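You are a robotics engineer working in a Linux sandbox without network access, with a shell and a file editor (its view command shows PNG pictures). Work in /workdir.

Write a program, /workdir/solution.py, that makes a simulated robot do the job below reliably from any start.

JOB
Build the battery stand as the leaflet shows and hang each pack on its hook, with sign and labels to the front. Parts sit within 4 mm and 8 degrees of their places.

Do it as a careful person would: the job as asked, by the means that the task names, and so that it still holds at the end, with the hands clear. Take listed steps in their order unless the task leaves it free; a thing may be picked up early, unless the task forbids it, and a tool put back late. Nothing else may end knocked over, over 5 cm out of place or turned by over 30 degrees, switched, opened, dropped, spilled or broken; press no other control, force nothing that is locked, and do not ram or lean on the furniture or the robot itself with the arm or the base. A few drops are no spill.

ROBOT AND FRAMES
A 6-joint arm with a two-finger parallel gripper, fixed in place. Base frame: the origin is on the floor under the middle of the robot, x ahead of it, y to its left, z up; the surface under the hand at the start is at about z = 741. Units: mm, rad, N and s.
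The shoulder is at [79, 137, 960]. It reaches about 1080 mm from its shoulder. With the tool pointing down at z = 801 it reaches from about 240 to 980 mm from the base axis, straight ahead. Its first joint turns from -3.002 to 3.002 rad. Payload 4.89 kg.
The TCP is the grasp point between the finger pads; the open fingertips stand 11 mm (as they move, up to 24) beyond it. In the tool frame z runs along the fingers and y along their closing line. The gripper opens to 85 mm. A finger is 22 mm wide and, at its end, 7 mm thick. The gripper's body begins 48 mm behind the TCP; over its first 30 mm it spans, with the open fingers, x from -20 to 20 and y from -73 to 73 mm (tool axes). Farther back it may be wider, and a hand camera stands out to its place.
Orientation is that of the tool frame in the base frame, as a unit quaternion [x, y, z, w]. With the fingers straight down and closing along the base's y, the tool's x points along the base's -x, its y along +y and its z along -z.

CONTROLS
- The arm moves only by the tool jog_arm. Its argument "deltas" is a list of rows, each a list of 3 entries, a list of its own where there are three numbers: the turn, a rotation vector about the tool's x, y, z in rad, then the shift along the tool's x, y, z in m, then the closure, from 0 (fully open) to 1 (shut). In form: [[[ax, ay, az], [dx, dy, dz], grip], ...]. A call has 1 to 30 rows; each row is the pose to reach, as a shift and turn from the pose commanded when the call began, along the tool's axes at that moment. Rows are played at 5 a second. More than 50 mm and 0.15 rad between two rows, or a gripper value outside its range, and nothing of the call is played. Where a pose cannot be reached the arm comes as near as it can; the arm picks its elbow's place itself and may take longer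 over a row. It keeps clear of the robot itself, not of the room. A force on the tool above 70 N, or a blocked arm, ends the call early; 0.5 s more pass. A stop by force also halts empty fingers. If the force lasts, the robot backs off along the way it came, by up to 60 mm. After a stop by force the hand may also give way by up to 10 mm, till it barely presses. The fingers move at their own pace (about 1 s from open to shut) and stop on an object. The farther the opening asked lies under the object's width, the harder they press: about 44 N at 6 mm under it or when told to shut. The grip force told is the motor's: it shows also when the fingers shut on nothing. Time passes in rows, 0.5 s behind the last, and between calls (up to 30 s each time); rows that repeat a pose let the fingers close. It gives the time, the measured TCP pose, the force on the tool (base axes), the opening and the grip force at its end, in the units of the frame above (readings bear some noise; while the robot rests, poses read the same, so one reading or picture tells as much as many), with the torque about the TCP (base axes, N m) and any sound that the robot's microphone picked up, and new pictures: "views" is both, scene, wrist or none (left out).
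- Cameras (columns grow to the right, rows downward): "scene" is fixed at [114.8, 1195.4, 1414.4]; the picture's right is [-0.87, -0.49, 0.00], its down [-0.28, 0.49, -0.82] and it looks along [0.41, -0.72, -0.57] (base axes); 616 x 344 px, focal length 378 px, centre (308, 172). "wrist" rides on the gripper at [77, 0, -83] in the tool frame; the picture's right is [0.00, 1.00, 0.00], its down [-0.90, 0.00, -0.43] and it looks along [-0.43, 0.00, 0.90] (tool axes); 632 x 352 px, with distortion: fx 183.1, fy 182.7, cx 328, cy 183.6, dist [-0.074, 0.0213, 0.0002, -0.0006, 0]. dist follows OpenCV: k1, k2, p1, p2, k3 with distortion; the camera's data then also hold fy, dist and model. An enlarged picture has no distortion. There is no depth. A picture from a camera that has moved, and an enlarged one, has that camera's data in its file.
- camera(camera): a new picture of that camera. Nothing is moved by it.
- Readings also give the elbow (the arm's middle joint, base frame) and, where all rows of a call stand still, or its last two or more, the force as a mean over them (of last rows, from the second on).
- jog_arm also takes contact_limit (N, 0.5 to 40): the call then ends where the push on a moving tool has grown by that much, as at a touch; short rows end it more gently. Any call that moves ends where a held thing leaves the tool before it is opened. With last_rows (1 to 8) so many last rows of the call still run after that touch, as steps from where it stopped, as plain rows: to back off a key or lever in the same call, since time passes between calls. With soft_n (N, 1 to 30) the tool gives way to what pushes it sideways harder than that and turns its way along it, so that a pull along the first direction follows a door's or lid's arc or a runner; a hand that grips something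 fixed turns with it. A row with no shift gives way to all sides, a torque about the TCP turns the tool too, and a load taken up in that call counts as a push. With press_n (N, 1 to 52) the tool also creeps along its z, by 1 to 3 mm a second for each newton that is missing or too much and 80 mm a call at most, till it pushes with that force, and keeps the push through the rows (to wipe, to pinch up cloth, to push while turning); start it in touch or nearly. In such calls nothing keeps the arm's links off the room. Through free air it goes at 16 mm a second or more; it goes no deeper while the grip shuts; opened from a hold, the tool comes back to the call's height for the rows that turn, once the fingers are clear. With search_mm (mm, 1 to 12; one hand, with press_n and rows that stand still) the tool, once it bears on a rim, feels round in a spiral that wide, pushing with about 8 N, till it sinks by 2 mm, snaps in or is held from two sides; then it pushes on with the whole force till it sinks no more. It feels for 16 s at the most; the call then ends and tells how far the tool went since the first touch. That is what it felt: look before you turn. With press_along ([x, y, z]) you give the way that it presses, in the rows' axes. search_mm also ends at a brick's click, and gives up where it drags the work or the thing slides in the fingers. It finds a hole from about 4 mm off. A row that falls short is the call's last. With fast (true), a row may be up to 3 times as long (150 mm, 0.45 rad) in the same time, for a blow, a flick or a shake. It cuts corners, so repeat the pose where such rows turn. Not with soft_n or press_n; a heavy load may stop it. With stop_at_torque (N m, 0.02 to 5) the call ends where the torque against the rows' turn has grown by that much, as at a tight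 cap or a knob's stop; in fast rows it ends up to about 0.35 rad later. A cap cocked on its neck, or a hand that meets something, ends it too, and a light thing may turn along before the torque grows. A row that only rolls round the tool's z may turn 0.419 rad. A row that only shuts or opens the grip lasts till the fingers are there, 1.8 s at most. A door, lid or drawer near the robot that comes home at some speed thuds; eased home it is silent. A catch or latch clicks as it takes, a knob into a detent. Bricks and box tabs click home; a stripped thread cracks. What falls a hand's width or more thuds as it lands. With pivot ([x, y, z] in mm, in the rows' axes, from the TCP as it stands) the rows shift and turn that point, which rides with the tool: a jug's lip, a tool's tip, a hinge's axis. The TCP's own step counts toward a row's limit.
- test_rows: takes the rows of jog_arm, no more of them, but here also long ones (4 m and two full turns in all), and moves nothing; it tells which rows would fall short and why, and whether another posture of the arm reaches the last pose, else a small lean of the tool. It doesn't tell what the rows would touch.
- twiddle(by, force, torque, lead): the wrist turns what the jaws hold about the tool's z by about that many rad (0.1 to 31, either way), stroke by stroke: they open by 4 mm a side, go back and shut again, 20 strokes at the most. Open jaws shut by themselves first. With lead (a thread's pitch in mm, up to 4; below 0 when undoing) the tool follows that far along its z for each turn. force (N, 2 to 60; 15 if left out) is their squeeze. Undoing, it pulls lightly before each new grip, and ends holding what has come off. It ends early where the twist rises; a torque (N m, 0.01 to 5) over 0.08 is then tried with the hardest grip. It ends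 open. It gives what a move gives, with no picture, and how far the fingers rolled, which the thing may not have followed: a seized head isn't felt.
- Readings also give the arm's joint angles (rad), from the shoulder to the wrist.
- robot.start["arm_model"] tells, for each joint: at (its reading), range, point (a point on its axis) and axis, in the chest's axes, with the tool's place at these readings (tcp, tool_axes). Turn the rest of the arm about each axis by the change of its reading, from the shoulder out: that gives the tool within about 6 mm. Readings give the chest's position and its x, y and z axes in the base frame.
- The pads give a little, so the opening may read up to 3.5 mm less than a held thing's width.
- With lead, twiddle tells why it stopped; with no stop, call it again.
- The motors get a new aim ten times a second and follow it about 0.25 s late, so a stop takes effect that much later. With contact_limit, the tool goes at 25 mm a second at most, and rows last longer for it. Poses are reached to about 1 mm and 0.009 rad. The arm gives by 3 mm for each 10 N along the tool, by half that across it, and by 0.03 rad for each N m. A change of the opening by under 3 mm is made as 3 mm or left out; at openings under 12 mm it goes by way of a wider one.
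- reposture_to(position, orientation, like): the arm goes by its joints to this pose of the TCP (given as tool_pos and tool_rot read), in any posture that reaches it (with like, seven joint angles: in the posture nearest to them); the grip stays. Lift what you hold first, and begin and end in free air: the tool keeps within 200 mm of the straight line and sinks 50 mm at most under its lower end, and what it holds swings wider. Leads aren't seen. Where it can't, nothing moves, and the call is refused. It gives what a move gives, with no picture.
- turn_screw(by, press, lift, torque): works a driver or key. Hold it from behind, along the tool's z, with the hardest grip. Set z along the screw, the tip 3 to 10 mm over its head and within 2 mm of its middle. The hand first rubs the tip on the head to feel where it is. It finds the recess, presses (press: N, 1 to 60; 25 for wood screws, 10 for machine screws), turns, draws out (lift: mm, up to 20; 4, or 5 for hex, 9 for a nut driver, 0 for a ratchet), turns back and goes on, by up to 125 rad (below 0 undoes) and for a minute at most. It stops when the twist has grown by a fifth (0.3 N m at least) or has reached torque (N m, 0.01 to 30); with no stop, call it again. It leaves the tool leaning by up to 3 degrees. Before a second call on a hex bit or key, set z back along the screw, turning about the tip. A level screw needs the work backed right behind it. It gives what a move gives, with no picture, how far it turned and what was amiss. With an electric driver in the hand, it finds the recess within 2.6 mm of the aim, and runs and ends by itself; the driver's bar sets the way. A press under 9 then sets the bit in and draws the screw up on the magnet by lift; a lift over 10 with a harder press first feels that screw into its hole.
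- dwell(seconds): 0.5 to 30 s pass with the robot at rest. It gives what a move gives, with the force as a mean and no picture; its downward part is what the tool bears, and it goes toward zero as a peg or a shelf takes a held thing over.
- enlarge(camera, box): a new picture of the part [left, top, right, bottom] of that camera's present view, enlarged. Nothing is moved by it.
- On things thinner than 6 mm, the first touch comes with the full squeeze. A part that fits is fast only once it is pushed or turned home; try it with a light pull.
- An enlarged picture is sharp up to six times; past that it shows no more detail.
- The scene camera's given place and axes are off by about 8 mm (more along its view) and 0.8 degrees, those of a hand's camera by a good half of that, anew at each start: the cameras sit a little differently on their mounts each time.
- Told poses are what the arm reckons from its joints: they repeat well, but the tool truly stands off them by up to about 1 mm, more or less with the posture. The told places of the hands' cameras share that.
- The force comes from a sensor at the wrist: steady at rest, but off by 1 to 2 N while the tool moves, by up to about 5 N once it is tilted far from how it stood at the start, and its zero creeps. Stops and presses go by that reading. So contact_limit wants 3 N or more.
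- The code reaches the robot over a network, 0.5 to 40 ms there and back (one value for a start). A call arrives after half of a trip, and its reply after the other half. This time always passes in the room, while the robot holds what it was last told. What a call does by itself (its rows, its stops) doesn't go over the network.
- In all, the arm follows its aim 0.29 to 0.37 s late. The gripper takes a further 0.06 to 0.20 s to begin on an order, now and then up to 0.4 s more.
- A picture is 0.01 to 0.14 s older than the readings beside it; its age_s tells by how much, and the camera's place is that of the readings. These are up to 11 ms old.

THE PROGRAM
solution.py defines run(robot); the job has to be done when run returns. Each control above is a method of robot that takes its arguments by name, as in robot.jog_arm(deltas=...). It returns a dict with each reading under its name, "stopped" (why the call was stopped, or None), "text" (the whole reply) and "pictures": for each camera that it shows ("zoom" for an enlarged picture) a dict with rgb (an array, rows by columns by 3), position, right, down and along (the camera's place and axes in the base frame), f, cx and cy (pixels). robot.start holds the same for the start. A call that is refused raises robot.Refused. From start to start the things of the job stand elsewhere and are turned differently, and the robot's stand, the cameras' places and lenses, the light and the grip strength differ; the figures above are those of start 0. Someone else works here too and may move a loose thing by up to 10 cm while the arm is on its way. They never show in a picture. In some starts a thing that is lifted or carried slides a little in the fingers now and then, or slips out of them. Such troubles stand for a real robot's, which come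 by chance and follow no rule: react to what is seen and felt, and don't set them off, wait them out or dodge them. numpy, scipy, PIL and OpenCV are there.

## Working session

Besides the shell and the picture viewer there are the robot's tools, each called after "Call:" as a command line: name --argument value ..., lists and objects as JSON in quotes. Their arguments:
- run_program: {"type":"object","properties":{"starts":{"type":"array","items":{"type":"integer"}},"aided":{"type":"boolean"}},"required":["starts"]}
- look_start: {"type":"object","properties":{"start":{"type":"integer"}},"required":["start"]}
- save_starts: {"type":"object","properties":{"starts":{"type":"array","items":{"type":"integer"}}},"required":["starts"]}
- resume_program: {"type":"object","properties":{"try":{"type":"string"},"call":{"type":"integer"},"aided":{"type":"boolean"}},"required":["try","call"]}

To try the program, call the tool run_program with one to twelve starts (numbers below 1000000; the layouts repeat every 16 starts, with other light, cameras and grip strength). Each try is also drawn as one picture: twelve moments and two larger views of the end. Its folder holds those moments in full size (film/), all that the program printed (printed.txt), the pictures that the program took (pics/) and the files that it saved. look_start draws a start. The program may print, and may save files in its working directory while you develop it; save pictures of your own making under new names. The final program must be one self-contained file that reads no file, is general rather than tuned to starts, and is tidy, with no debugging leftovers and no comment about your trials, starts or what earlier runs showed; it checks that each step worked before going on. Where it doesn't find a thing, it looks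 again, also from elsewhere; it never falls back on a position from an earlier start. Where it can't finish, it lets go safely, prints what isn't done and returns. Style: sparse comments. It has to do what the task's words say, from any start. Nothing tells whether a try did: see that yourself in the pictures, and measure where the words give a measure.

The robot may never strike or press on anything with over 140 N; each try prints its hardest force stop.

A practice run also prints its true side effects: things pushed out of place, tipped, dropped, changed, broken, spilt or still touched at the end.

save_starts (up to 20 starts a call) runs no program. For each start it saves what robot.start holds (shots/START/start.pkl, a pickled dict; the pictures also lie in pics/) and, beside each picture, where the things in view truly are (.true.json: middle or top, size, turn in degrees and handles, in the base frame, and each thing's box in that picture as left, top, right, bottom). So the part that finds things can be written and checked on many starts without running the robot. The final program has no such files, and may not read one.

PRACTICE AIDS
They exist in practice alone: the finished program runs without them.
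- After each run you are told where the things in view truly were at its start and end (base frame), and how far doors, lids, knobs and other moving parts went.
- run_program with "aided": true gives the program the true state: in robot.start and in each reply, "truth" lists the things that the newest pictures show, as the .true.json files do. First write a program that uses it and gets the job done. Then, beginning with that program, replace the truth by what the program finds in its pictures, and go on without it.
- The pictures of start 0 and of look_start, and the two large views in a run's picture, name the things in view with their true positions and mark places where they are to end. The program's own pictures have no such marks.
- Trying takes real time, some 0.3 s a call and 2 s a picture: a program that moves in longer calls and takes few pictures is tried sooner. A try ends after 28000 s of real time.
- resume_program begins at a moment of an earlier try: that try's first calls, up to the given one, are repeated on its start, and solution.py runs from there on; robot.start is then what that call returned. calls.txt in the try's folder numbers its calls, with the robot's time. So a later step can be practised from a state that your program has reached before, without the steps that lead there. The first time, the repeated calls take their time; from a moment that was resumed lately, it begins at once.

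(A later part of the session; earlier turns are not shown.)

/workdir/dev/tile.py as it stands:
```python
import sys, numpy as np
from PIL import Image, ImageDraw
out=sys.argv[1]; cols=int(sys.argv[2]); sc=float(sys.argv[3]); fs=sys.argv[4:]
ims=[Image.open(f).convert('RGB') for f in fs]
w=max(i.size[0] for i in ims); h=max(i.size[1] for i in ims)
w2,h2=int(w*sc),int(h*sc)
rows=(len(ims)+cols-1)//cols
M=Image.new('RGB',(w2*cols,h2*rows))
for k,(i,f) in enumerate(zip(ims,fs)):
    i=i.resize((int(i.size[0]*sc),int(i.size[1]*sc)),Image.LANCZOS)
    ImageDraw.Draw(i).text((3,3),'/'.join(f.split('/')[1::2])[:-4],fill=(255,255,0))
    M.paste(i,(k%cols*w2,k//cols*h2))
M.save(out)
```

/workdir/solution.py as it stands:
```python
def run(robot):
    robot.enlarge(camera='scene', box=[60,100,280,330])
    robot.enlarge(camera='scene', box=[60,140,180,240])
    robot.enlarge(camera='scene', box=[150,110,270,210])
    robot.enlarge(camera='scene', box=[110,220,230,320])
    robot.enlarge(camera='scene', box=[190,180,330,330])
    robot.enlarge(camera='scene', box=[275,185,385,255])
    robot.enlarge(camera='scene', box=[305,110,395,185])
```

View /workdir/tmp/a.png

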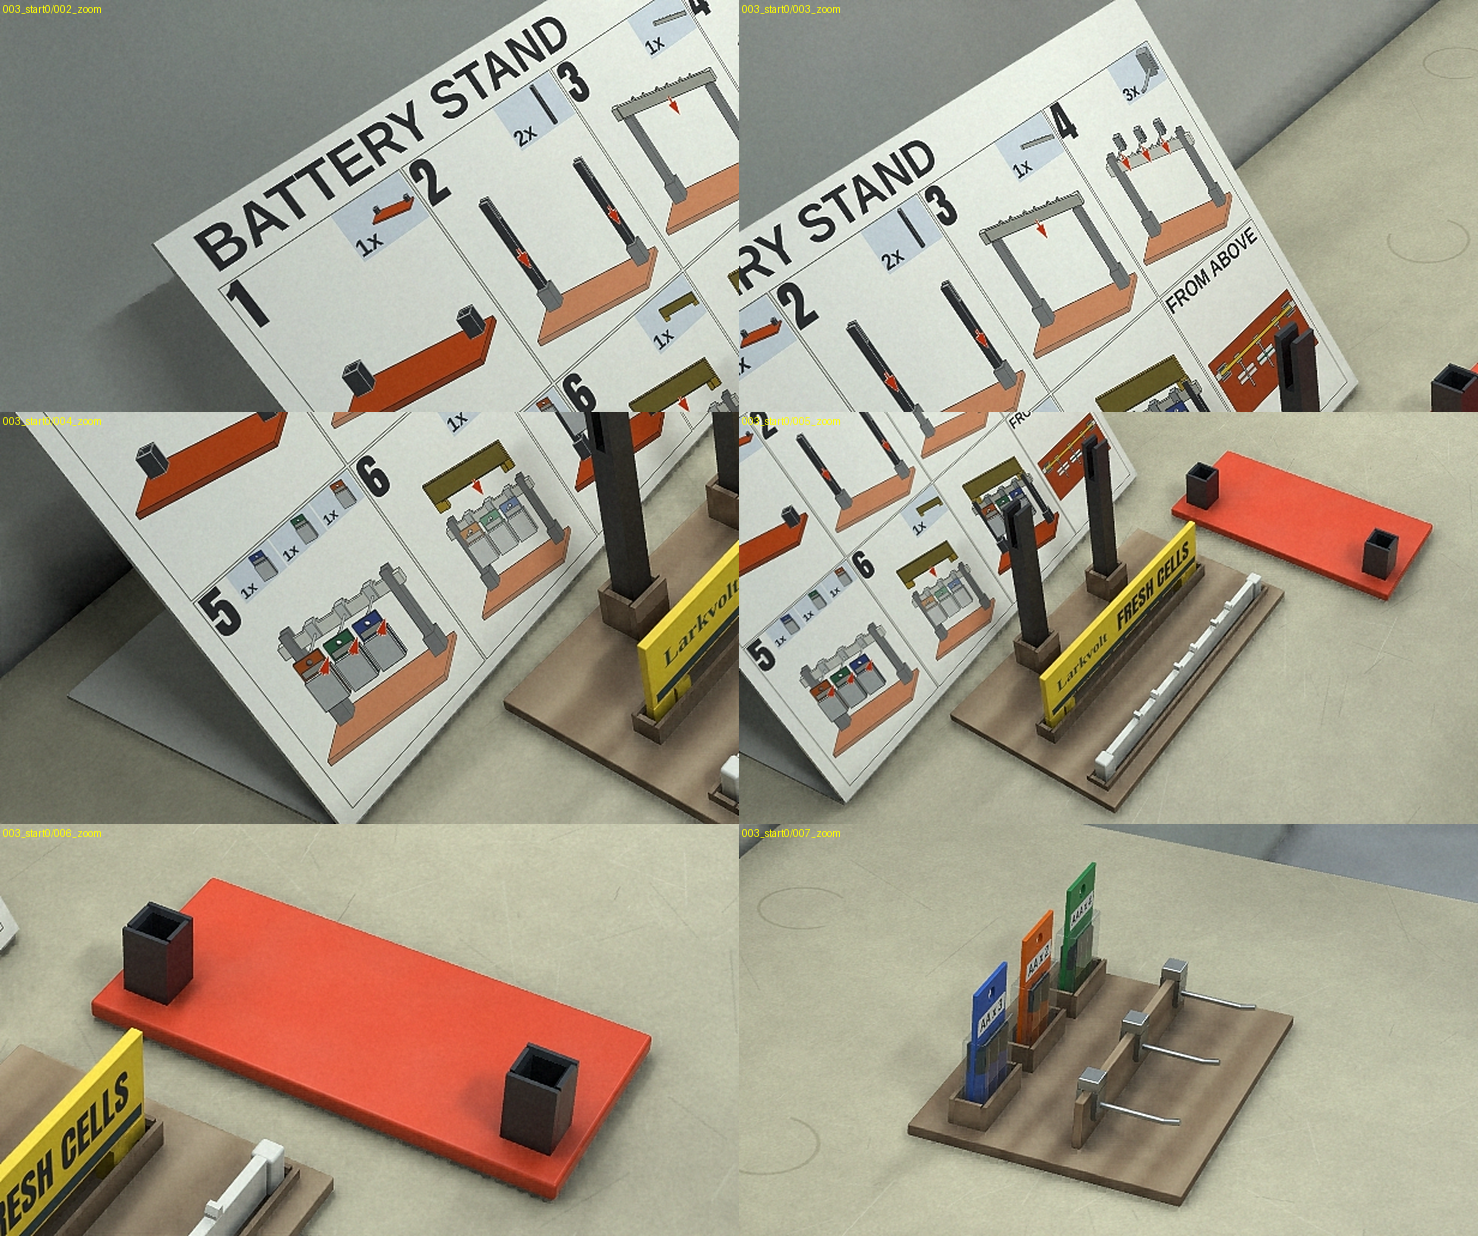

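```bash
cd /workdir; cat > dev/base0.py <<'E'
import numpy as np, cv2, json
from scipy.spatial.transform import Rotation as Rot
def rz(a): return Rot.from_euler('z',a,degrees=True).as_matrix()
def ry(a): return Rot.from_euler('y',a,degrees=True).as_matrix()
def rx(a): return Rot.from_euler('x',a,degrees=True).as_matrix()
DOWN=np.diag([-1.,1,-1])
CAMP=np.array([77,0,-83.]); CAMZ=np.array([-.43,0,.9027])
def ori(yaw,tilt=0): return rz(yaw)@ry(-tilt)@DOWN
class Arm:
    def __init__(s,robot):
        s.r=robot; s.g=0; s.take(robot.start)
    def take(s,o):
        s.o=o; s.p=np.array(o['tool_pos']); s.R=Rot.from_quat(o['tool_rot']).as_matrix(); return o
    def go(s,p,R=None,g=None,step=40,astep=.13,hold=1,**kw):
        if R is None: R=s.R
        if g is not None: s.g=g
        p=np.array(p,float)
        while True:
            d=s.R.T@(p-s.p); w=Rot.from_matrix(s.R.T@R).as_rotvec()
            n=int(max(1,np.ceil(np.linalg.norm(d)/step),np.ceil(np.linalg.norm(w)/astep)))
            m=min(n,30-hold)
            rows=[[(w*k/n).tolist(),(d*k/n/1000).tolist(),s.g] for k in range(1,m+1)]
            o=s.take(s.r.jog_arm(deltas=rows+[rows[-1]]*hold,**kw))
            if m==n or o['stopped']: break
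        print('go',p.round(1),'err',(s.p-p).round(2),np.degrees(Rot.from_matrix(s.R@R.T).as_rotvec()).round(2),'F',o['contact_force'],'M',o['moment'],'w',o['grip_width'],o['stopped'],'t',o['clock'])
        return o
    def view(s,t,yaw,pitch,dist):
        R=ori(yaw,pitch-25.5)
        return s.go(np.array(t)-R@CAMZ*dist-R@CAMP,R)
    def zoom(s,k,c=(328,183.6)):
        w,h=316/k,176/k
        return s.r.enlarge(camera='wrist',box=[c[0]-w,c[1]-h,c[0]+w,c[1]+h])
    def zoomat(s,t,k):
        q=s.R.T@(np.array(t)-s.p)-CAMP
        z=q@CAMZ; u=328+183*q[1]/z; v=183.6+183*(q@[-.9027,0,-.43])/z
        return s.zoom(k,(u,v))
E
cat dev/base0.py > solution.py; cat >> solution.py <<'E'
def run(robot):
    a=Arm(robot)
    print(robot.start['truth'])
    o=a.go([480,600,1100],ori(0))
    print(o['text']); print({k:v for k,v in o.items() if k not in('text','pictures')})
    a.view([700,730,880],0,50,330)
    o=robot.camera(camera='wrist'); print(o['text'], o.keys(), o.get('truth'))
    o=a.zoom(2); print(o['text'], o.keys(), {k:v for k,v in o['pictures']['zoom'].items() if k!='rgb'})
    for du in (-80,0,80):
        for dv in (-28,28):
            a.zoom(5,(328+du,190+dv))
    a.view([700,730,880],0,30,330)
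    a.zoom(2)
    for du in (-80,0,80):
        a.zoom(5,(328+du,190+30))
    # posts
    a.view([545,679,900],60,60,200); a.zoom(6)
    a.view([545,679,900],89,60,200); a.zoom(6); a.zoomat([545,679,770],6)
    a.view([545,679,913],0,0,150); a.zoom(6); a.zoom(2)
    a.go([300,720,1000],ori(0))
    a.view([460,728,780],0,60,260); a.zoom(2.5)
    for y in (640,700,760,820):
        a.zoomat([431,y,765],6)
    for y in (650,810):
        a.zoomat([489,y,775],6)
    a.go([300,720,1000],ori(0))
    a.view([431,728,774],180,10,190); a.zoom(2.5)
    for y in (650,730,810):
        a.zoomat([431,y,770],6)
    for y in (650,810):
        a.zoomat([489,y,800],6)
    a.go([350,600,1050],ori(90))
    a.go([485,400,1000],ori(-20))
    a.view([485,250,775],-86,70,230); a.zoom(6); a.zoomat([576,257,792],4)
    a.go([400,250,950],ori(4))
    a.view([491,177,775],4,65,200); a.zoom(6); a.zoomat([581,183,792],4); a.zoomat([581,183,822],6)
    a.view([491,177,788],4,0,180); a.zoom(4); a.zoomat([581,183,792],4)
    a.view([581,183,835],4,0,140); a.zoom(6)
    a.go([580,250,1000],ori(-60))
    a.view([515,180,780],-130,55,260); a.zoom(6); a.zoom(3)
E
```

```text
(no output)
```

Call:
run_program --starts '[0]' --aided true

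```text
start 0: the program ran to its end; ended at 55 s after 59 calls; force stops 0; side effects: none; picture: runs/004_start0/film.png
truly, at the start (base frame, mm): stand foot middle [438.0, 508.0, 764.0], turned 0.0 degrees; forked post middle [547.0, 773.0, 831.0], turned -91.0 degrees; forked post middle [545.0, 679.0, 831.0], turned -91.0 degrees; cross bar middle [431.0, 728.0, 761.0], turned -91.0 degrees; header sign middle [489.0, 727.0, 780.0], turned -91.0 degrees; display hook middle [485.0, 250.0, 774.0], turned -86.0 degrees; battery pack middle [581.0, 183.0, 792.0], turned -86.0 degrees; display hook middle [491.0, 177.0, 774.0], turned -86.0 degrees; battery pack middle [587.0, 110.0, 792.0], turned -86.0 degrees; display hook middle [496.0, 103.0, 774.0], turned -86.0 degrees; battery pack middle [576.0, 257.0, 792.0], turned -86.0 degrees; hook and battery board middle [529.0, 180.0, 760.0], turned -86.0 degrees
truly, at the end (base frame, mm): stand foot middle [438.0, 508.0, 764.0], turned 0.0 degrees; forked post middle [547.0, 773.0, 831.0], turned -91.0 degrees; forked post middle [545.0, 679.0, 831.0], turned -91.0 degrees; cross bar middle [431.0, 728.0, 761.0], turned -91.0 degrees; header sign middle [489.0, 727.0, 780.0], turned -91.0 degrees; display hook middle [485.0, 250.0, 774.0], turned -86.0 degrees; battery pack middle [581.0, 183.0, 792.0], turned -86.0 degrees; display hook middle [491.0, 177.0, 774.0], turned -86.0 degrees; battery pack middle [587.0, 110.0, 792.0], turned -86.0 degrees; display hook middle [496.0, 103.0, 774.0], turned -86.0 degrees; battery pack middle [576.0, 257.0, 792.0], turned -86.0 degrees; hook and battery board middle [529.0, 180.0, 760.0], turned -86.0 degrees
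 cy of its own dict_keys(['stopped', 'text', '1.88 times; it has an f, cx and cy of its own', 'truth', 'pictures']) {'position': array([ 447.1,  730.6, 1092.5]), 'right': array([0.0029, 1.    , 0.0012]), 'down': array([ 0.6446, -0.0027,  0.7646]), 'along': array([ 0.7646, -0.0014, -0.6446]), 'f': 343.6, 'cx': 315.3, 'cy': 175.6, 'age_s': 0.13}
go [ 618.4  730.  1089.1] err [-37.44  -0.2  -22.54] [ -0.   -11.24   0.11] F [0.0, -0.2, 0.0] M [0.03, -0.01, 0.01] w 85.1 None t 7.2
go [513.7 624.7 975.3] err [ 0.23 -0.03  0.01] [ 0.1  -0.35 -0.23] F [0.0, 0.0, 1.5] M [-0.1, 0.09, 0.01] w 85.1 None t 10.1
go [543.9 616.3 975.3] err [-0.01 -0.65 -0.19] [-0.01  0.21  0.05] F [-0.8, -0.1, 0.5] M [-0.05, -0.05, -0.06] w 85.1 None t 11.8
go [578.8 679.  954.9] err [ -6.74 -10.8    1.78] [ 7.12 -6.81 11.7 ] F [-0.3, 0.0, -0.4] M [0.01, 0.02, 0.0] w 85.1 None t 15.6
go [ 300.  720. 1000.] err [ 0.2  0.7 -0.1] [-0.23  0.   -0.23] F [0.7, 0.0, -0.3] M [0.01, 0.11, 0.0] w 85.1 None t 18.2
go [345.4 728.  885.3] err [-0.3   0.3  -0.21] [ 0.22 -0.05  0.07] F [-0.5, -0.5, 0.6] M [0.06, -0.03, 0.04] w 85.1 None t 20.0
go [ 300.  720. 1000.] err [-0.3  0.7  0. ] [-0.11 -0.11  0.11] F [0.1, 0.1, -0.5] M [-0.01, 0.03, -0.01] w 85.1 None t 22.0
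go [411.9 728.  860.5] err [ 0.93  0.   -0.25] [-0.24 -0.01  0.08] F [-0.5, -0.8, 0.1] M [0.1, -0.06, 0.03] w 85.1 None t 27.9
go [ 350.  600. 1050.] err [-0.7 -1.1  0.2] [ 0.08 -0.08 -0.16] F [0.3, -0.1, -0.5] M [0.01, 0.05, -0.02] w 85.1 None t 31.5
go [ 485.  400. 1000.] err [-0.1  0.6 -1.2] [0.13 0.09 0.08] F [-0.8, 0.4, 0.0] M [-0.06, -0.11, 0.0] w 85.1 None t 35.4
go [477.8 352.7 848.5] err [ 0.18  0.28 -0.14] [-0.1   0.15  0.23] F [-0.3, -0.9, -1.0] M [0.0, -0.06, 0.04] w 85.1 None t 38.5
go [400. 250. 950.] err [-0.9 -0.2 -0.1] [ 0.35 -0.1  -0.45] F [0.2, 0.4, -0.6] M [-0.06, 0.03, -0.01] w 85.1 None t 42.2
go [422.2 172.2 844.5] err [ 0.32 -0.19  0.36] [-0.35  0.08  0.02] F [-0.4, -0.6, 1.6] M [0.05, 0.07, 0.05] w 85.1 None t 44.3
go [524.8 179.4 859.9] err [-0.48  0.44  0.38] [ 0.25 -0.17  0.18] F [-1.0, 0.1, -1.2] M [-0.03, -0.03, 0.01] w 85.1 None t 47.0
go [614.8 185.4 866.9] err [ 0.64 -0.46 -0.82] [-0.02  0.29  0.12] F [-0.6, 0.7, -1.1] M [-0.1, 0.01, 0.05] w 85.1 None t 48.5
go [ 580.  250. 1000.] err [-0.2  1.  -0.2] [ 0.    0.   -0.26] F [-0.1, -0.1, -0.2] M [0.01, -0.02, -0.02] w 85.1 None t 51.4
go [582.5 260.4 894.9] err [ 0.11 -0.53 -0.2 ] [ 0.07 -0.17  0.18] F [-0.1, -0.6, -0.6] M [0.05, 0.03, 0.0] w 85.1 None t 54.5
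```

```bash
cd /workdir; d=$(ls -d runs/* | tail -1); cut -c1-1200 $d/printed.txt; ls $d/pics | grep png | tr '\n' ' '
```

```text
[{'name': 'stand foot', 'centre': [438.0, 508.0, 764.0], 'size': [230.0, 109.0, 47.0], 'yaw': 0.0, 'tilt': 0, 'foot_top_z': [741.0, 788.0]}, {'name': 'forked post', 'centre': [547.0, 773.0, 831.0], 'size': [15.0, 15.0, 165.0], 'yaw': -91.0, 'tilt': 0, 'foot_top_z': [748.0, 913.0]}, {'name': 'forked post', 'centre': [545.0, 679.0, 831.0], 'size': [15.0, 15.0, 165.0], 'yaw': -91.0, 'tilt': 0, 'foot_top_z': [748.0, 913.0]}, {'name': 'cross bar', 'centre': [431.0, 728.0, 761.0], 'size': [228.0, 11.0, 25.0], 'yaw': -91.0, 'tilt': 0, 'foot_top_z': [748.0, 774.0]}, {'name': 'header sign', 'centre': [489.0, 727.0, 780.0], 'size': [204.0, 9.0, 64.0], 'yaw': -91.0, 'tilt': 0, 'foot_top_z': [748.0, 812.0]}, {'name': 'display hook', 'centre': [485.0, 250.0, 774.0], 'size': [15.0, 63.0, 26.0], 'yaw': -86.0, 'tilt': 1, 'foot_top_z': [761.0, 788.0]}, {'name': 'battery pack', 'centre': [581.0, 183.0, 792.0], 'size': [45.0, 15.0, 87.0], 'yaw': -86.0, 'tilt': 0, 'foot_top_z': [748.0, 835.0]}, {'name': 'display hook', 'centre': [491.0, 177.0, 774.0], 'size': [15.0, 63.0, 26.0], 'yaw': -86.0, 'tilt': 1, 'foot_top_z': [761.0, 788.0]}, {'name': 'battery pack', 'centre': [587.0, 110.0, 792.0], 'size': [4
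go [ 480.  600. 1100.] err [-0.4  0.1 -0.1] [0. 0. 0.] F [0.5, -0.4, -0.3] M [0.05, 0.07, 0.0] w 85.1 None t 3.9
clock: 3.9
tool_pos: [479.6, 600.1, 1099.9]
tool_rot: [0.0, 1.0, 0.0, 0.0]
contact_force: [0.5, -0.4, -0.3]
moment: [0.05, 0.07, 0.0]
grip_width: 85.1
gripper_force: 0.0
joint angles: [0.777, 0.569, 0.0, 0.941, 1.51, 1.571, 0.777]
elbow: [218.0, 165.0, 1318.0]
joints allow a turn about the tool's z of: [2.269, -3.84]
chest position: [0.3, -0.0, 960.0]
chest axes: [[1.0, 0.0001, 0.0], [-0.0001, 1.0, 0.0], [0.0, 0.0, 1.0]]
{'stopped': None, 'clock': 3.9, 'tool_pos': [479.6, 600.1, 1099.9], 'tool_rot': [0.0, 1.0, 0.0, 0.0], 'contact_force': [0.5, -0.4, -0.3], 'moment': [0.05, 0.07, 0.0], 'grip_width': 85.1, 'gripper_force': 0.0, 'joint angles': [0.777, 0.569, 0.0, 0.941, 1.51, 1.571, 0.777], 'elbow': [218.0, 165.0, 1318.0], "joints allow a turn about the tool's z of": [2.269, -3.84], 'chest position': [0.3, -0.0, 960.0], 'chest axes': [[1.0, 0.0001, 0.0], [-0.0001, 1.0, 0.0], [0.0, 0.0, 1.0]], 'truth': [{'name': 'stand foot', 'centre': [438.0, 508.0, 764.0], 'size': [230.0, 109.0, 47.0], 'yaw': 0.0, 'tilt': 0, 'foot_top_z': [741.0, 788.0]}, {'name': 'forked post', 'centre': [547.0, 773.0, 831.0], 'size': [15.0, 15.0, 165.0], 'yaw': -91.0, 'tilt': 0, 'foot_top_z': [748.0, 913.0]}, {'name': 'forked post', 'centre': [545.0, 679.0, 831.0], 'size': [15.0, 15.0, 165.0], 'yaw': -91.0, 'tilt': 0, 'foot_top_z': [748.0, 913.0]}, {'name': 'cross bar', 'centre': [431.0, 728.0, 761.0], 'size': [228.0, 11.0, 25.0], 'yaw': -91.0, 'tilt': 0, 'foot_top_z': [748.0, 774.0]}, {'name': 'header sign', 'centre': [489.0, 727.0, 780.0], 'size': [204.0, 9.0, 64.0], 'yaw': -91.0, 'tilt': 0, 'foot_top_z': [748.0, 812.0]}, {'name
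go [ 551.8  730.  1048.6] err [-0.13  0.2  -0.23] [ 0.14  0.13 -0.09] F [0.0, -1.0, 0.7] M [0.12, 0.01, 0.06] w 85.1 None t 5.6
taken dict_keys(['stopped', 'text', 'taken', 'truth', 'pictures']) [{'name': 'stand foot', 'centre': [438.0, 508.0, 764.0], 'size': [230.0, 109.0, 47.0], 'yaw': 0.0, 'tilt': 0, 'foot_top_z': [741.0, 788.0]}, {'name': 'forked post', 'centre': [547.0, 773.0, 831.0], 'size': [15.0, 15.0, 165.0], 'yaw': -91.0, 'tilt': 0, 'foot_top_z': [748.0, 913.0]}, {'name': 'forked post', 'centre': [545.0, 679.0, 831.0], 'size': [15.0, 15.0, 165.0], 'yaw': -91.0, 'tilt': 0, 'foot_top_z': [748.0, 913.0]}, {'name': 'cross bar', 'centre': [431.0, 728.0, 761.0], 'size': [228.0, 11.0, 25.0], 'yaw': -91.0, 'tilt': 0, 'foot_top_z': [748.0, 774.0]}, {'name': 'header sign', 'centre': [489.0, 727.0, 780.0], 'size': [204.0, 9.0, 64.0], 'yaw': -91.0, 'tilt': 0, 'foot_top_z': [748.0, 812.0]}, {'name': 'display hook', 'centre': [485.0, 250.0, 774.0], 'size': [15.0, 63.0, 26.0], 'yaw': -86.0, 'tilt': 1, 'foot_top_z': [761.0, 788.0]}, {'name': 'battery pack', 'centre': [581.0, 183.0, 792.0], 'size': [45.0, 15.0, 87.0], 'yaw': -86.0, 'tilt': 0, 'foot_top_z': [748.0, 835.0]}, {'name': 'display hook', 'centre': [491.0, 177.0, 774.0], 'size': [15.0, 63.0, 26.0], 'yaw': -86.0, 'tilt': 1, 'foot_top_z': [761.0, 788.0]}, {
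1.88 times; it has an f, cx and cy of its own dict_keys(['stopped', 'text', '1.88 times; it has an f, cx and cy of its own', 'truth', 'pictures']) {'position': array([ 447.1,  730.6, 1092.5]), 'right': array([0.0029, 1.    , 0.0012]), 'down': array([ 0.6446, -0.0027,  0.7646]), 'along': array([ 0.7646, -0.0014, -0.6446]), 'f': 343.6, 'cx': 315.3, 'cy': 175.6, 'age_s': 0.13}
go [ 618.4  730.  1089.1] err [-37.44  -0.2  -22.54] [ -0.   -11.24   0.11] F [0.0, -0.2, 0.0] M [0.03, -0.01, 0.01] w 85.1 None t 7.2
go [513.7 624.7 975.3] err [ 0.23 -0.03  0.01] [ 0.1  -0.35 -0.23] F [0.0, 0.0, 1.5] M [-0.1, 0.09, 0.01] w 85.1 None t 10.1
go [543.9 616.3 975.3] err [-0.01 -0.65 -0.19] [-0.01  0.21  0.05] F [-0.8, -0.1, 0.5] M [-0.05, -0.05, -0.06] w 85.1 None t 11.8
go [578.8 679.  954.9] err [ -6.74 -10.8    1.78] [ 7.12 -6.81 11.7 ] F [-0.3, 0.0, -0.4] M [0.01, 0.02, 0.0] w 85.1 None t 15.6
go [ 300.  720. 1000.] err [ 0.2  0.7 -0.1] [-0.23  0.   -0.23] F [0.7, 0.0, -0.3] M [0.01, 0.11, 0.0] w 85.1 None t 18.2
go [345.4 728.  885.3] err [-0.3   0.3  -0.21] [ 0.22 -0.05  0.07] F [-0.5, -0.5, 0.6] M [0.06, -0.03, 0.04] w 85.1 None t 20.0
go [ 300.  720. 1000.] err [-0.3  0.7  0. ] [-0.11 -0.11  0.11] F [0.1, 0.1, -0.5] M [-0.01, 0.03, -0.01] w 85.1 None t 22.0
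go [411.9 728.  860.5] err [ 0.93  0.   -0.25] [-0.24 -0.01  0.08] F [-0.5, -0.8, 0.1] M [0.1, -0.06, 0.03] w 85.1 None t 27.9
go [ 350.  600. 1050.] err [-0.7 -1.1  0.2] [ 0.08 -0.08 -0.16] F [0.3, -0.1, -0.5] M [0.01, 0.05, -0.02] w 85.1 None t 31.5
go [ 485.  400. 1000.] err [-0.1  0.6 -1.2] [0.13 0.09 0.08] F [-0.8, 0.4, 0.0] M [-0.06, -0.11, 0.0] w 85.1 None t 35.4
go [477.8 352.7 848.5] err [ 0.18  0.28 -0.14] [-0.1   0.15  0.23] F [-0.3, -0.9, -1.0] M [0.0, -0.06, 0.04] w 85.1 None t 38.5
go [400. 250. 950.] err [-0.9 -0.2 -0.1] [ 0.35 -0.1  -0.45] F [0.2, 0.4, -0.6] M [-0.06, 0.03, -0.01] w 85.1 None t 42.2
go [422.2 172.2 844.5] err [ 0.32 -0.19  0.36] [-0.35  0.08  0.02] F [-0.4, -0.6, 1.6] M [0.05, 0.07, 0.05] w 85.1 None t 44.3
go [524.8 179.4 859.9] err [-0.48  0.44  0.38] [ 0.25 -0.17  0.18] F [-1.0, 0.1, -1.2] M [-0.03, -0.03, 0.01] w 85.1 None t 47.0
go [614.8 185.4 866.9] err [ 0.64 -0.46 -0.82] [-0.02  0.29  0.12] F [-0.6, 0.7, -1.1] M [-0.1, 0.01, 0.05] w 85.1 None t 48.5
go [ 580.  250. 1000.] err [-0.2  1.  -0.2] [ 0.    0.   -0.26] F [-0.1, -0.1, -0.2] M [0.01, -0.02, -0.02] w 85.1 None t 51.4
go [582.5 260.4 894.9] err [ 0.11 -0.53 -0.2 ] [ 0.07 -0.17  0.18] F [-0.1, -0.6, -0.6] M [0.05, 0.03, 0.0] w 85.1 None t 54.5
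000_scene.png 000_wrist.png 004_wrist.png 005_zoom.png 006_zoom.png 007_zoom.png 008_zoom.png 009_zoom.png 010_zoom.png 011_zoom.png 013_zoom.png 014_zoom.png 015_zoom.png 016_zoom.png 018_zoom.png 021_zoom.png 022_zoom.png 024_zoom.png 025_zoom.png 029_zoom.png 030_zoom.png 031_zoom.png 032_zoom.png 033_zoom.png 034_zoom.png 035_zoom.png 039_zoom.png 040_zoom.png 041_zoom.png 042_zoom.png 043_zoom.png 044_zoom.png 049_zoom.png 050_zoom.png 054_zoom.png 055_zoom.png 056_zoom.png 058_zoom.png 059_zoom.png 062_zoom.png 066_zoom.png 067_zoom.png 
```

```bash
cd /workdir; P=runs/004_start0/pics; python3 dev/tile.py tmp/a.png 3 1 $P/{006,008,010,007,009,011,014,015,016}_zoom.png;  python3 dev/tile.py tmp/b.png 3 1 $P/{018,021,022,024,029,030,031,032,033,034,035,039}_zoom.png; python3 dev/tile.py tmp/c.png 3 1 $P/{040,041,043,049,050,054,055,056,058,062,066,067}_zoom.png
```

```text
(no output)
```

View /workdir/tmp/a.png

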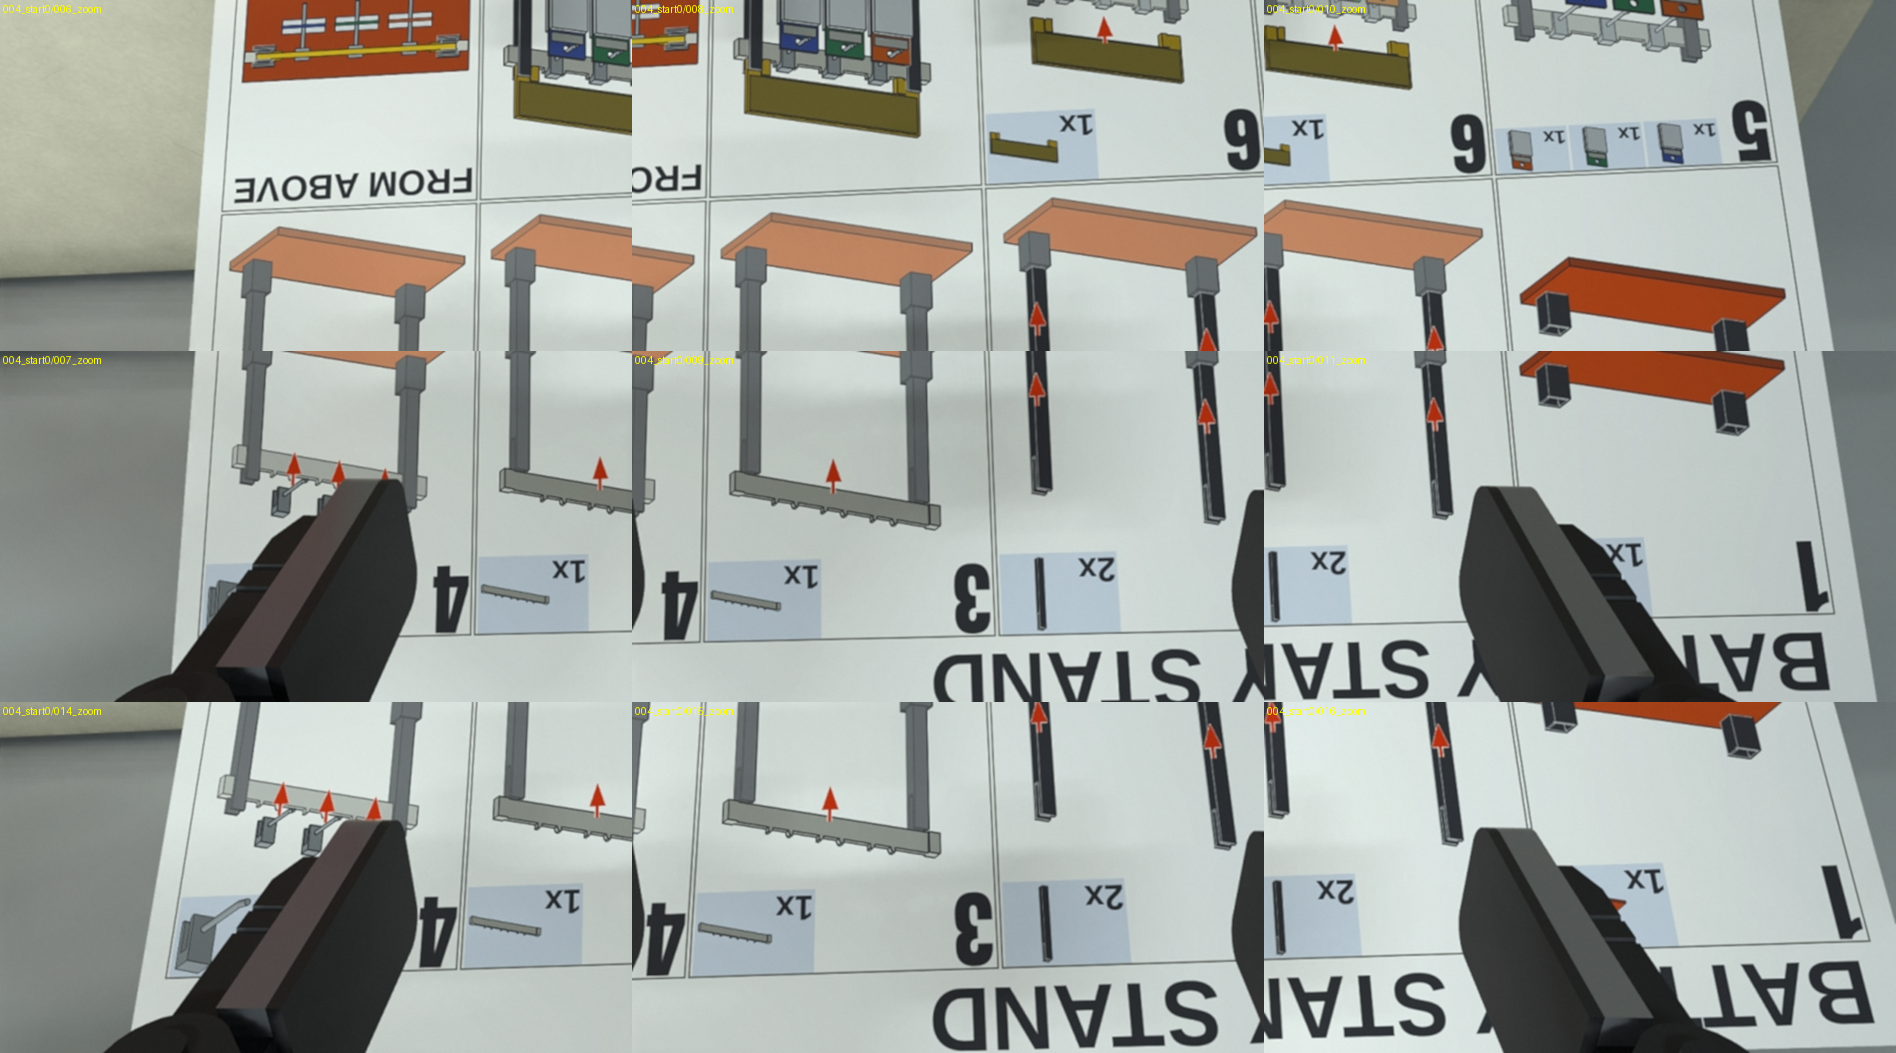

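View /workdir/tmp/b.png

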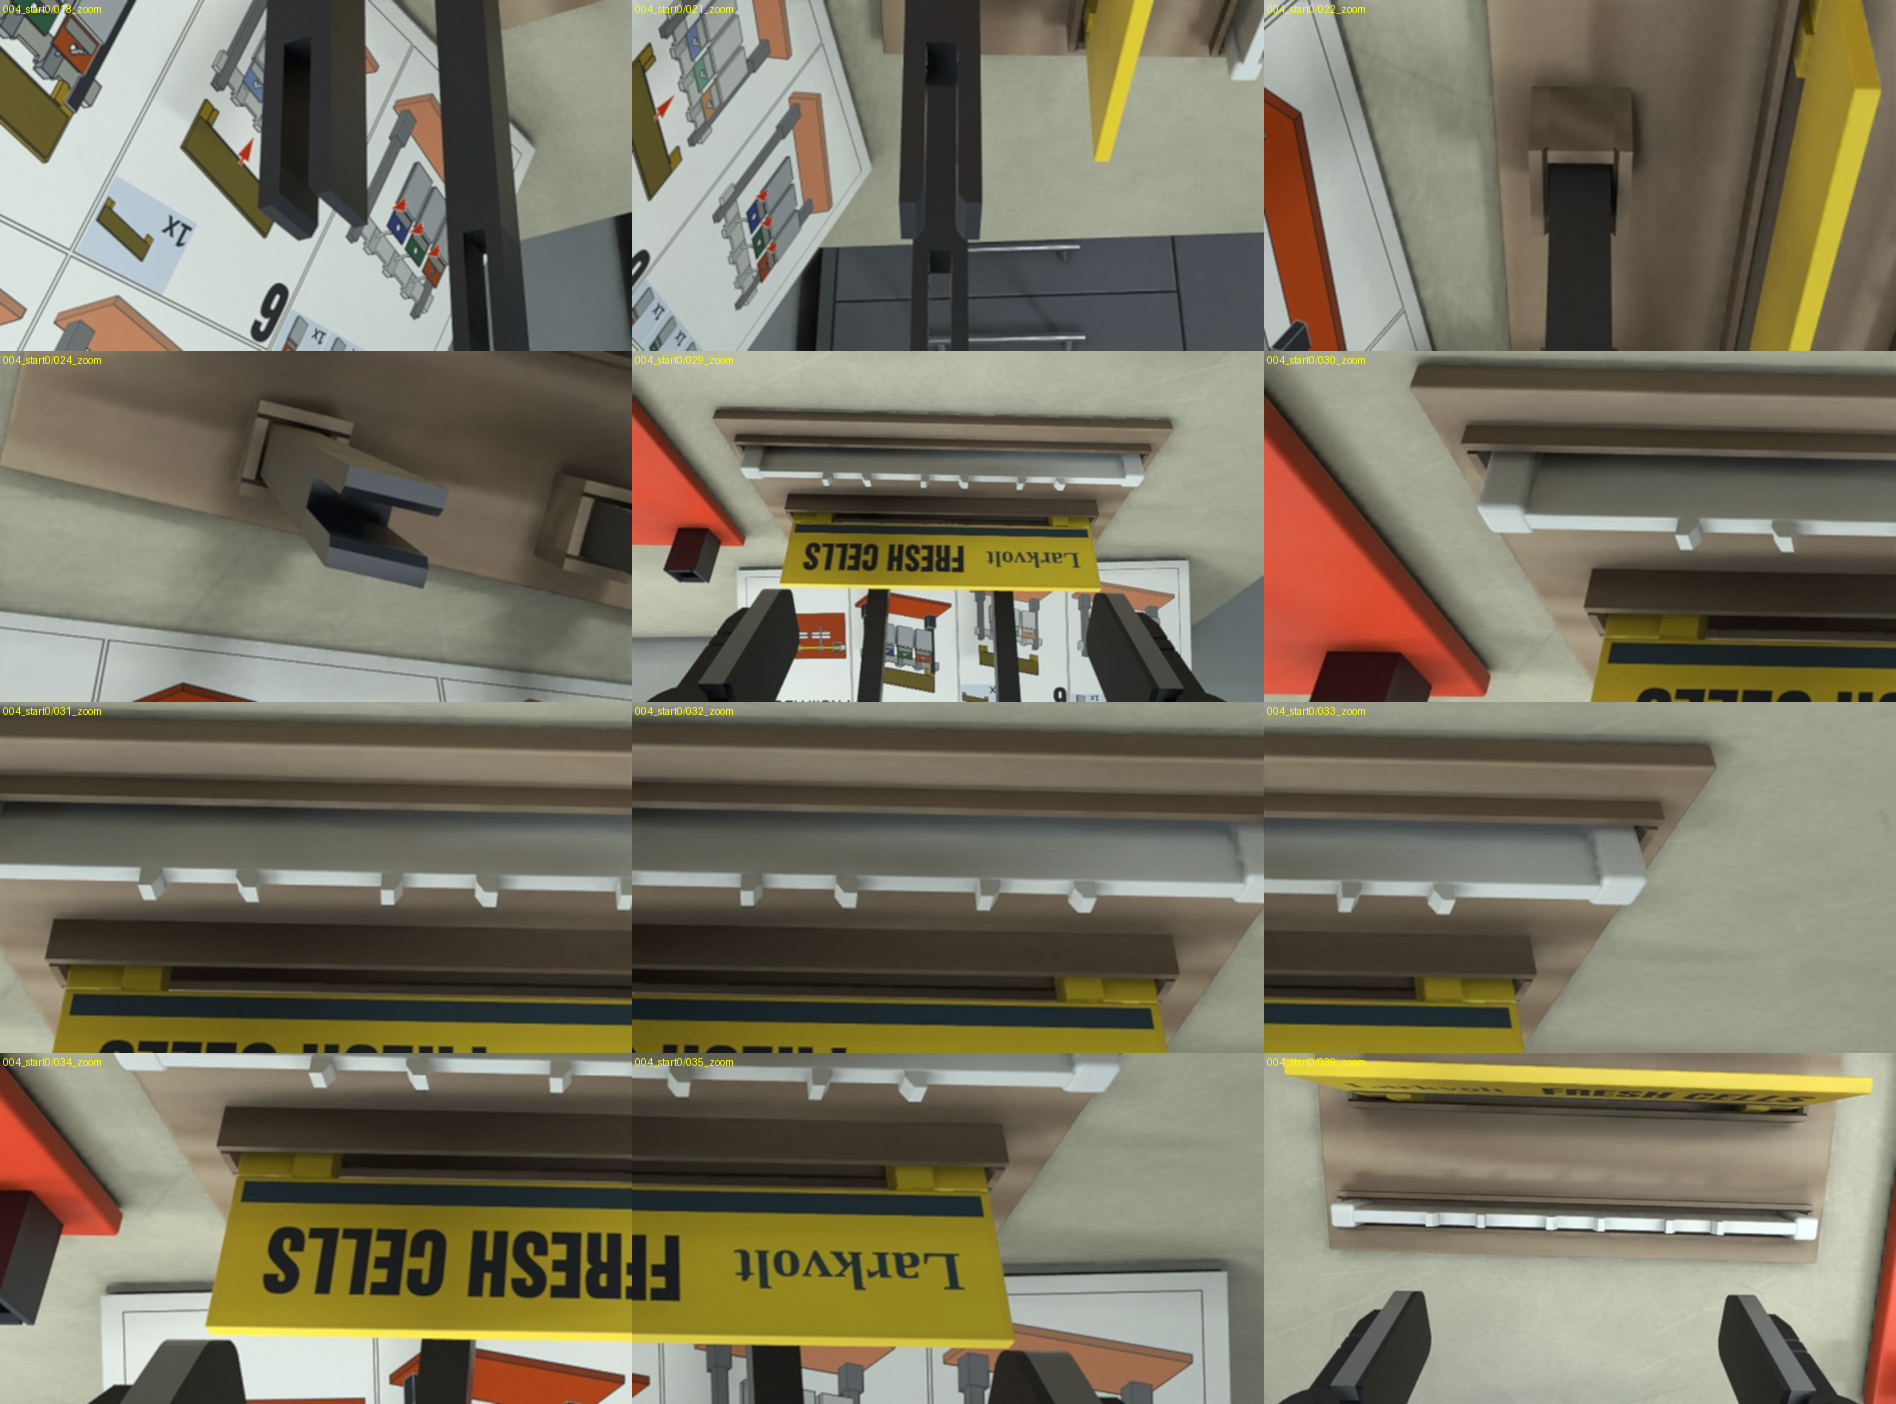

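View /workdir/tmp/c.png

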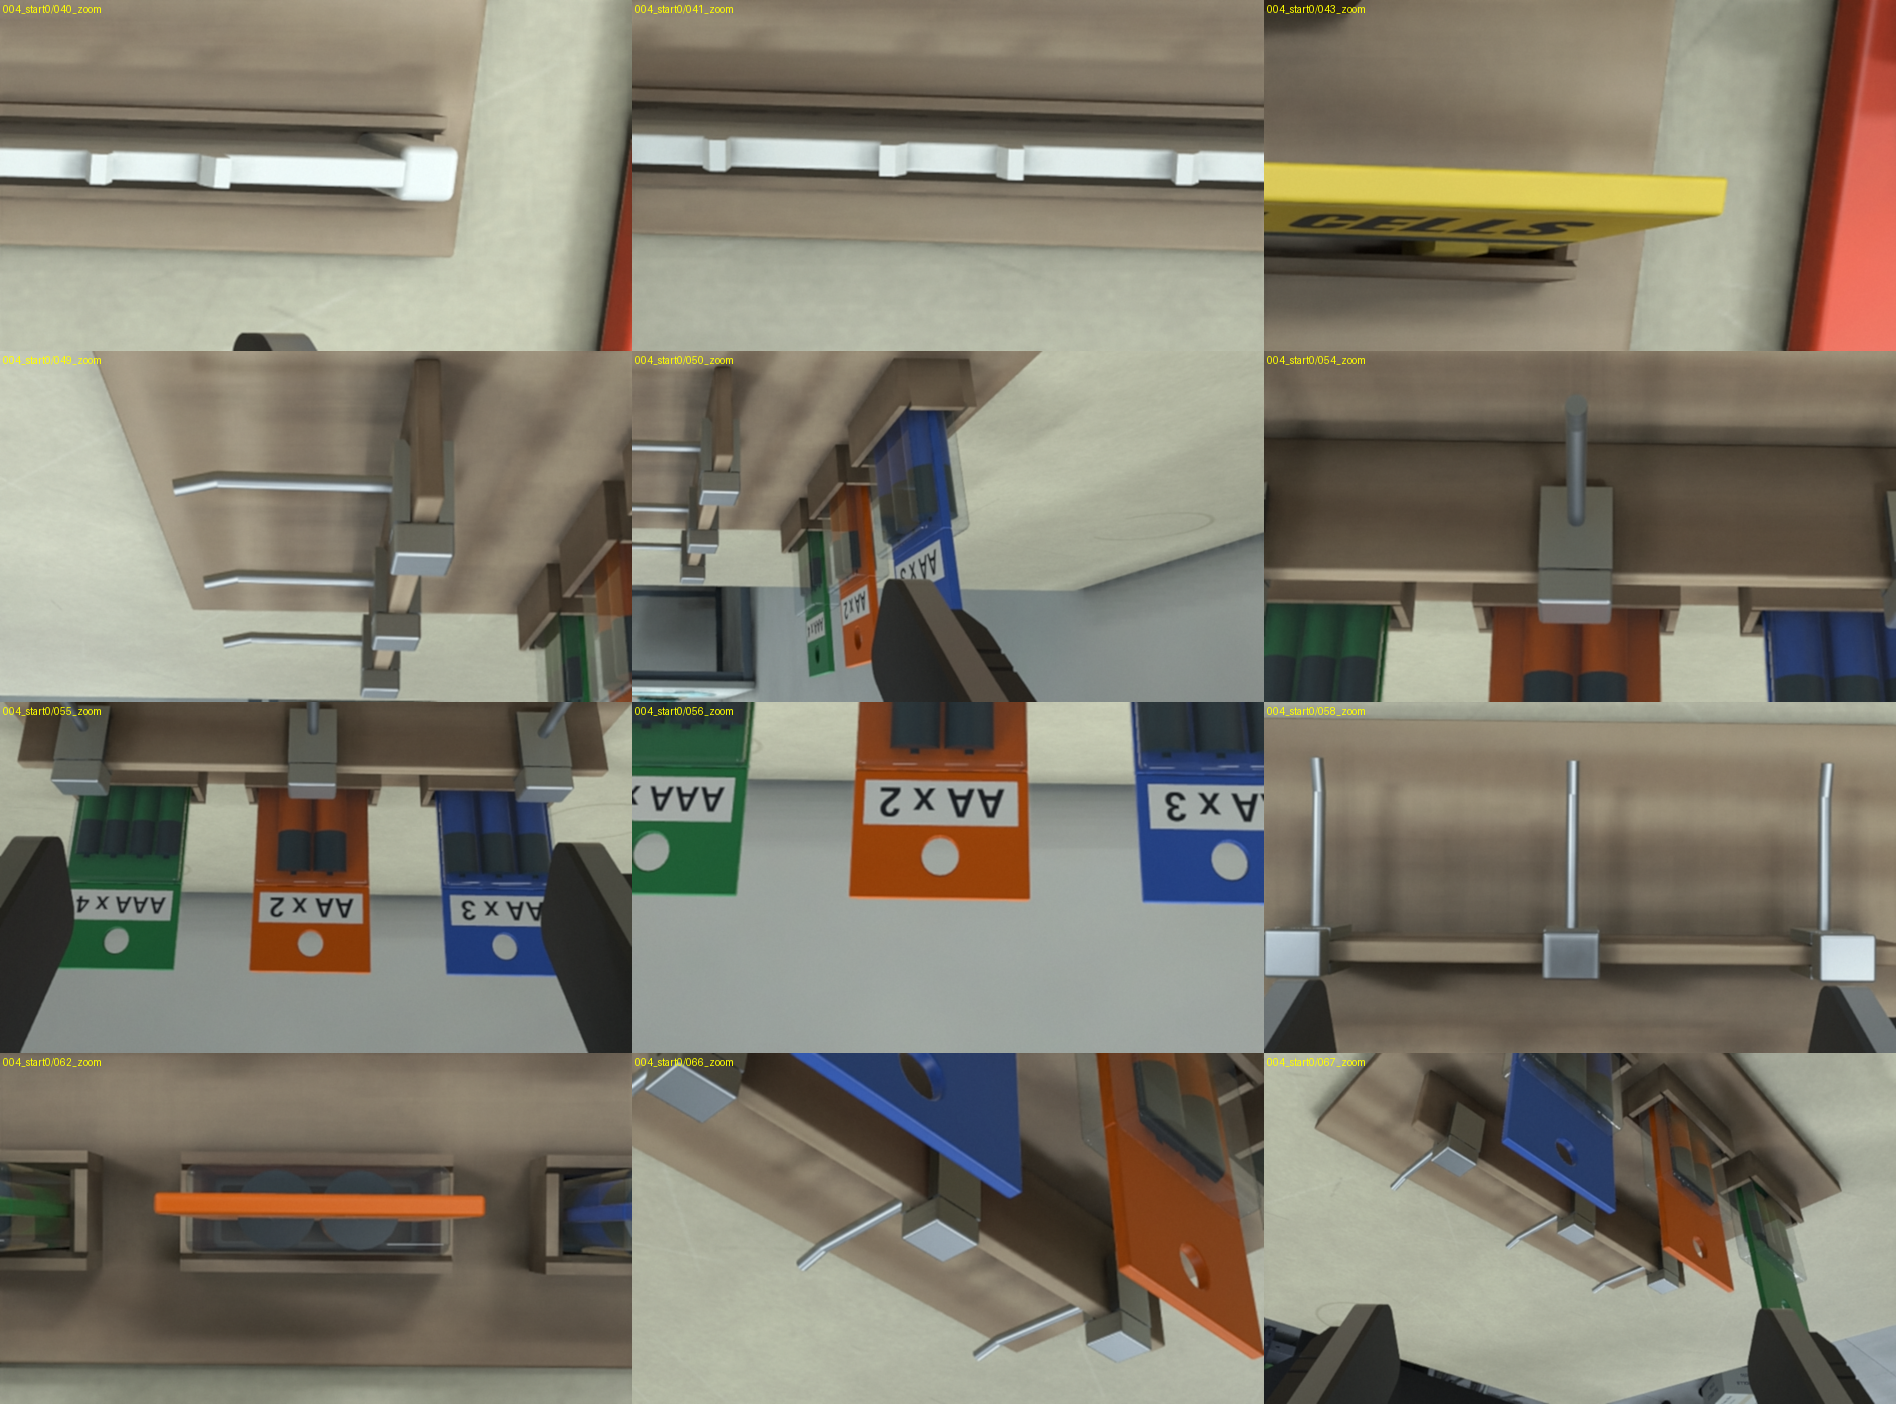

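Call:
save_starts --starts '[16,17,18,19,20,21,22,23,24,25,26,27,28,29,30,31,32,34,43,45]'

```text
shots/16: start.pkl, pics/000_scene.true.json, pics/000_wrist.true.json
shots/17: start.pkl, pics/000_scene.true.json, pics/000_wrist.true.json
shots/18: start.pkl, pics/000_scene.true.json, pics/000_wrist.true.json
shots/19: start.pkl, pics/000_scene.true.json, pics/000_wrist.true.json
shots/20: start.pkl, pics/000_scene.true.json, pics/000_wrist.true.json
shots/21: start.pkl, pics/000_scene.true.json, pics/000_wrist.true.json
shots/22: start.pkl, pics/000_scene.true.json, pics/000_wrist.true.json
shots/23: start.pkl, pics/000_scene.true.json, pics/000_wrist.true.json
shots/24: start.pkl, pics/000_scene.true.json, pics/000_wrist.true.json
shots/25: start.pkl, pics/000_scene.true.json, pics/000_wrist.true.json
shots/26: start.pkl, pics/000_scene.true.json, pics/000_wrist.true.json
shots/27: start.pkl, pics/000_scene.true.json, pics/000_wrist.true.json
shots/28: start.pkl, pics/000_scene.true.json, pics/000_wrist.true.json
shots/29: start.pkl, pics/000_scene.true.json, pics/000_wrist.true.json
shots/30: start.pkl, pics/000_scene.true.json, pics/000_wrist.true.json
shots/31: start.pkl, pics/000_scene.true.json, pics/000_wrist.true.json
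shots/32: start.pkl, pics/000_scene.true.json, pics/000_wrist.true.json
shots/34: start.pkl, pics/000_scene.true.json, pics/000_wrist.true.json
shots/43: start.pkl, pics/000_scene.true.json, pics/000_wrist.true.json
shots/45: start.pkl, pics/000_scene.true.json, pics/000_wrist.true.json
```

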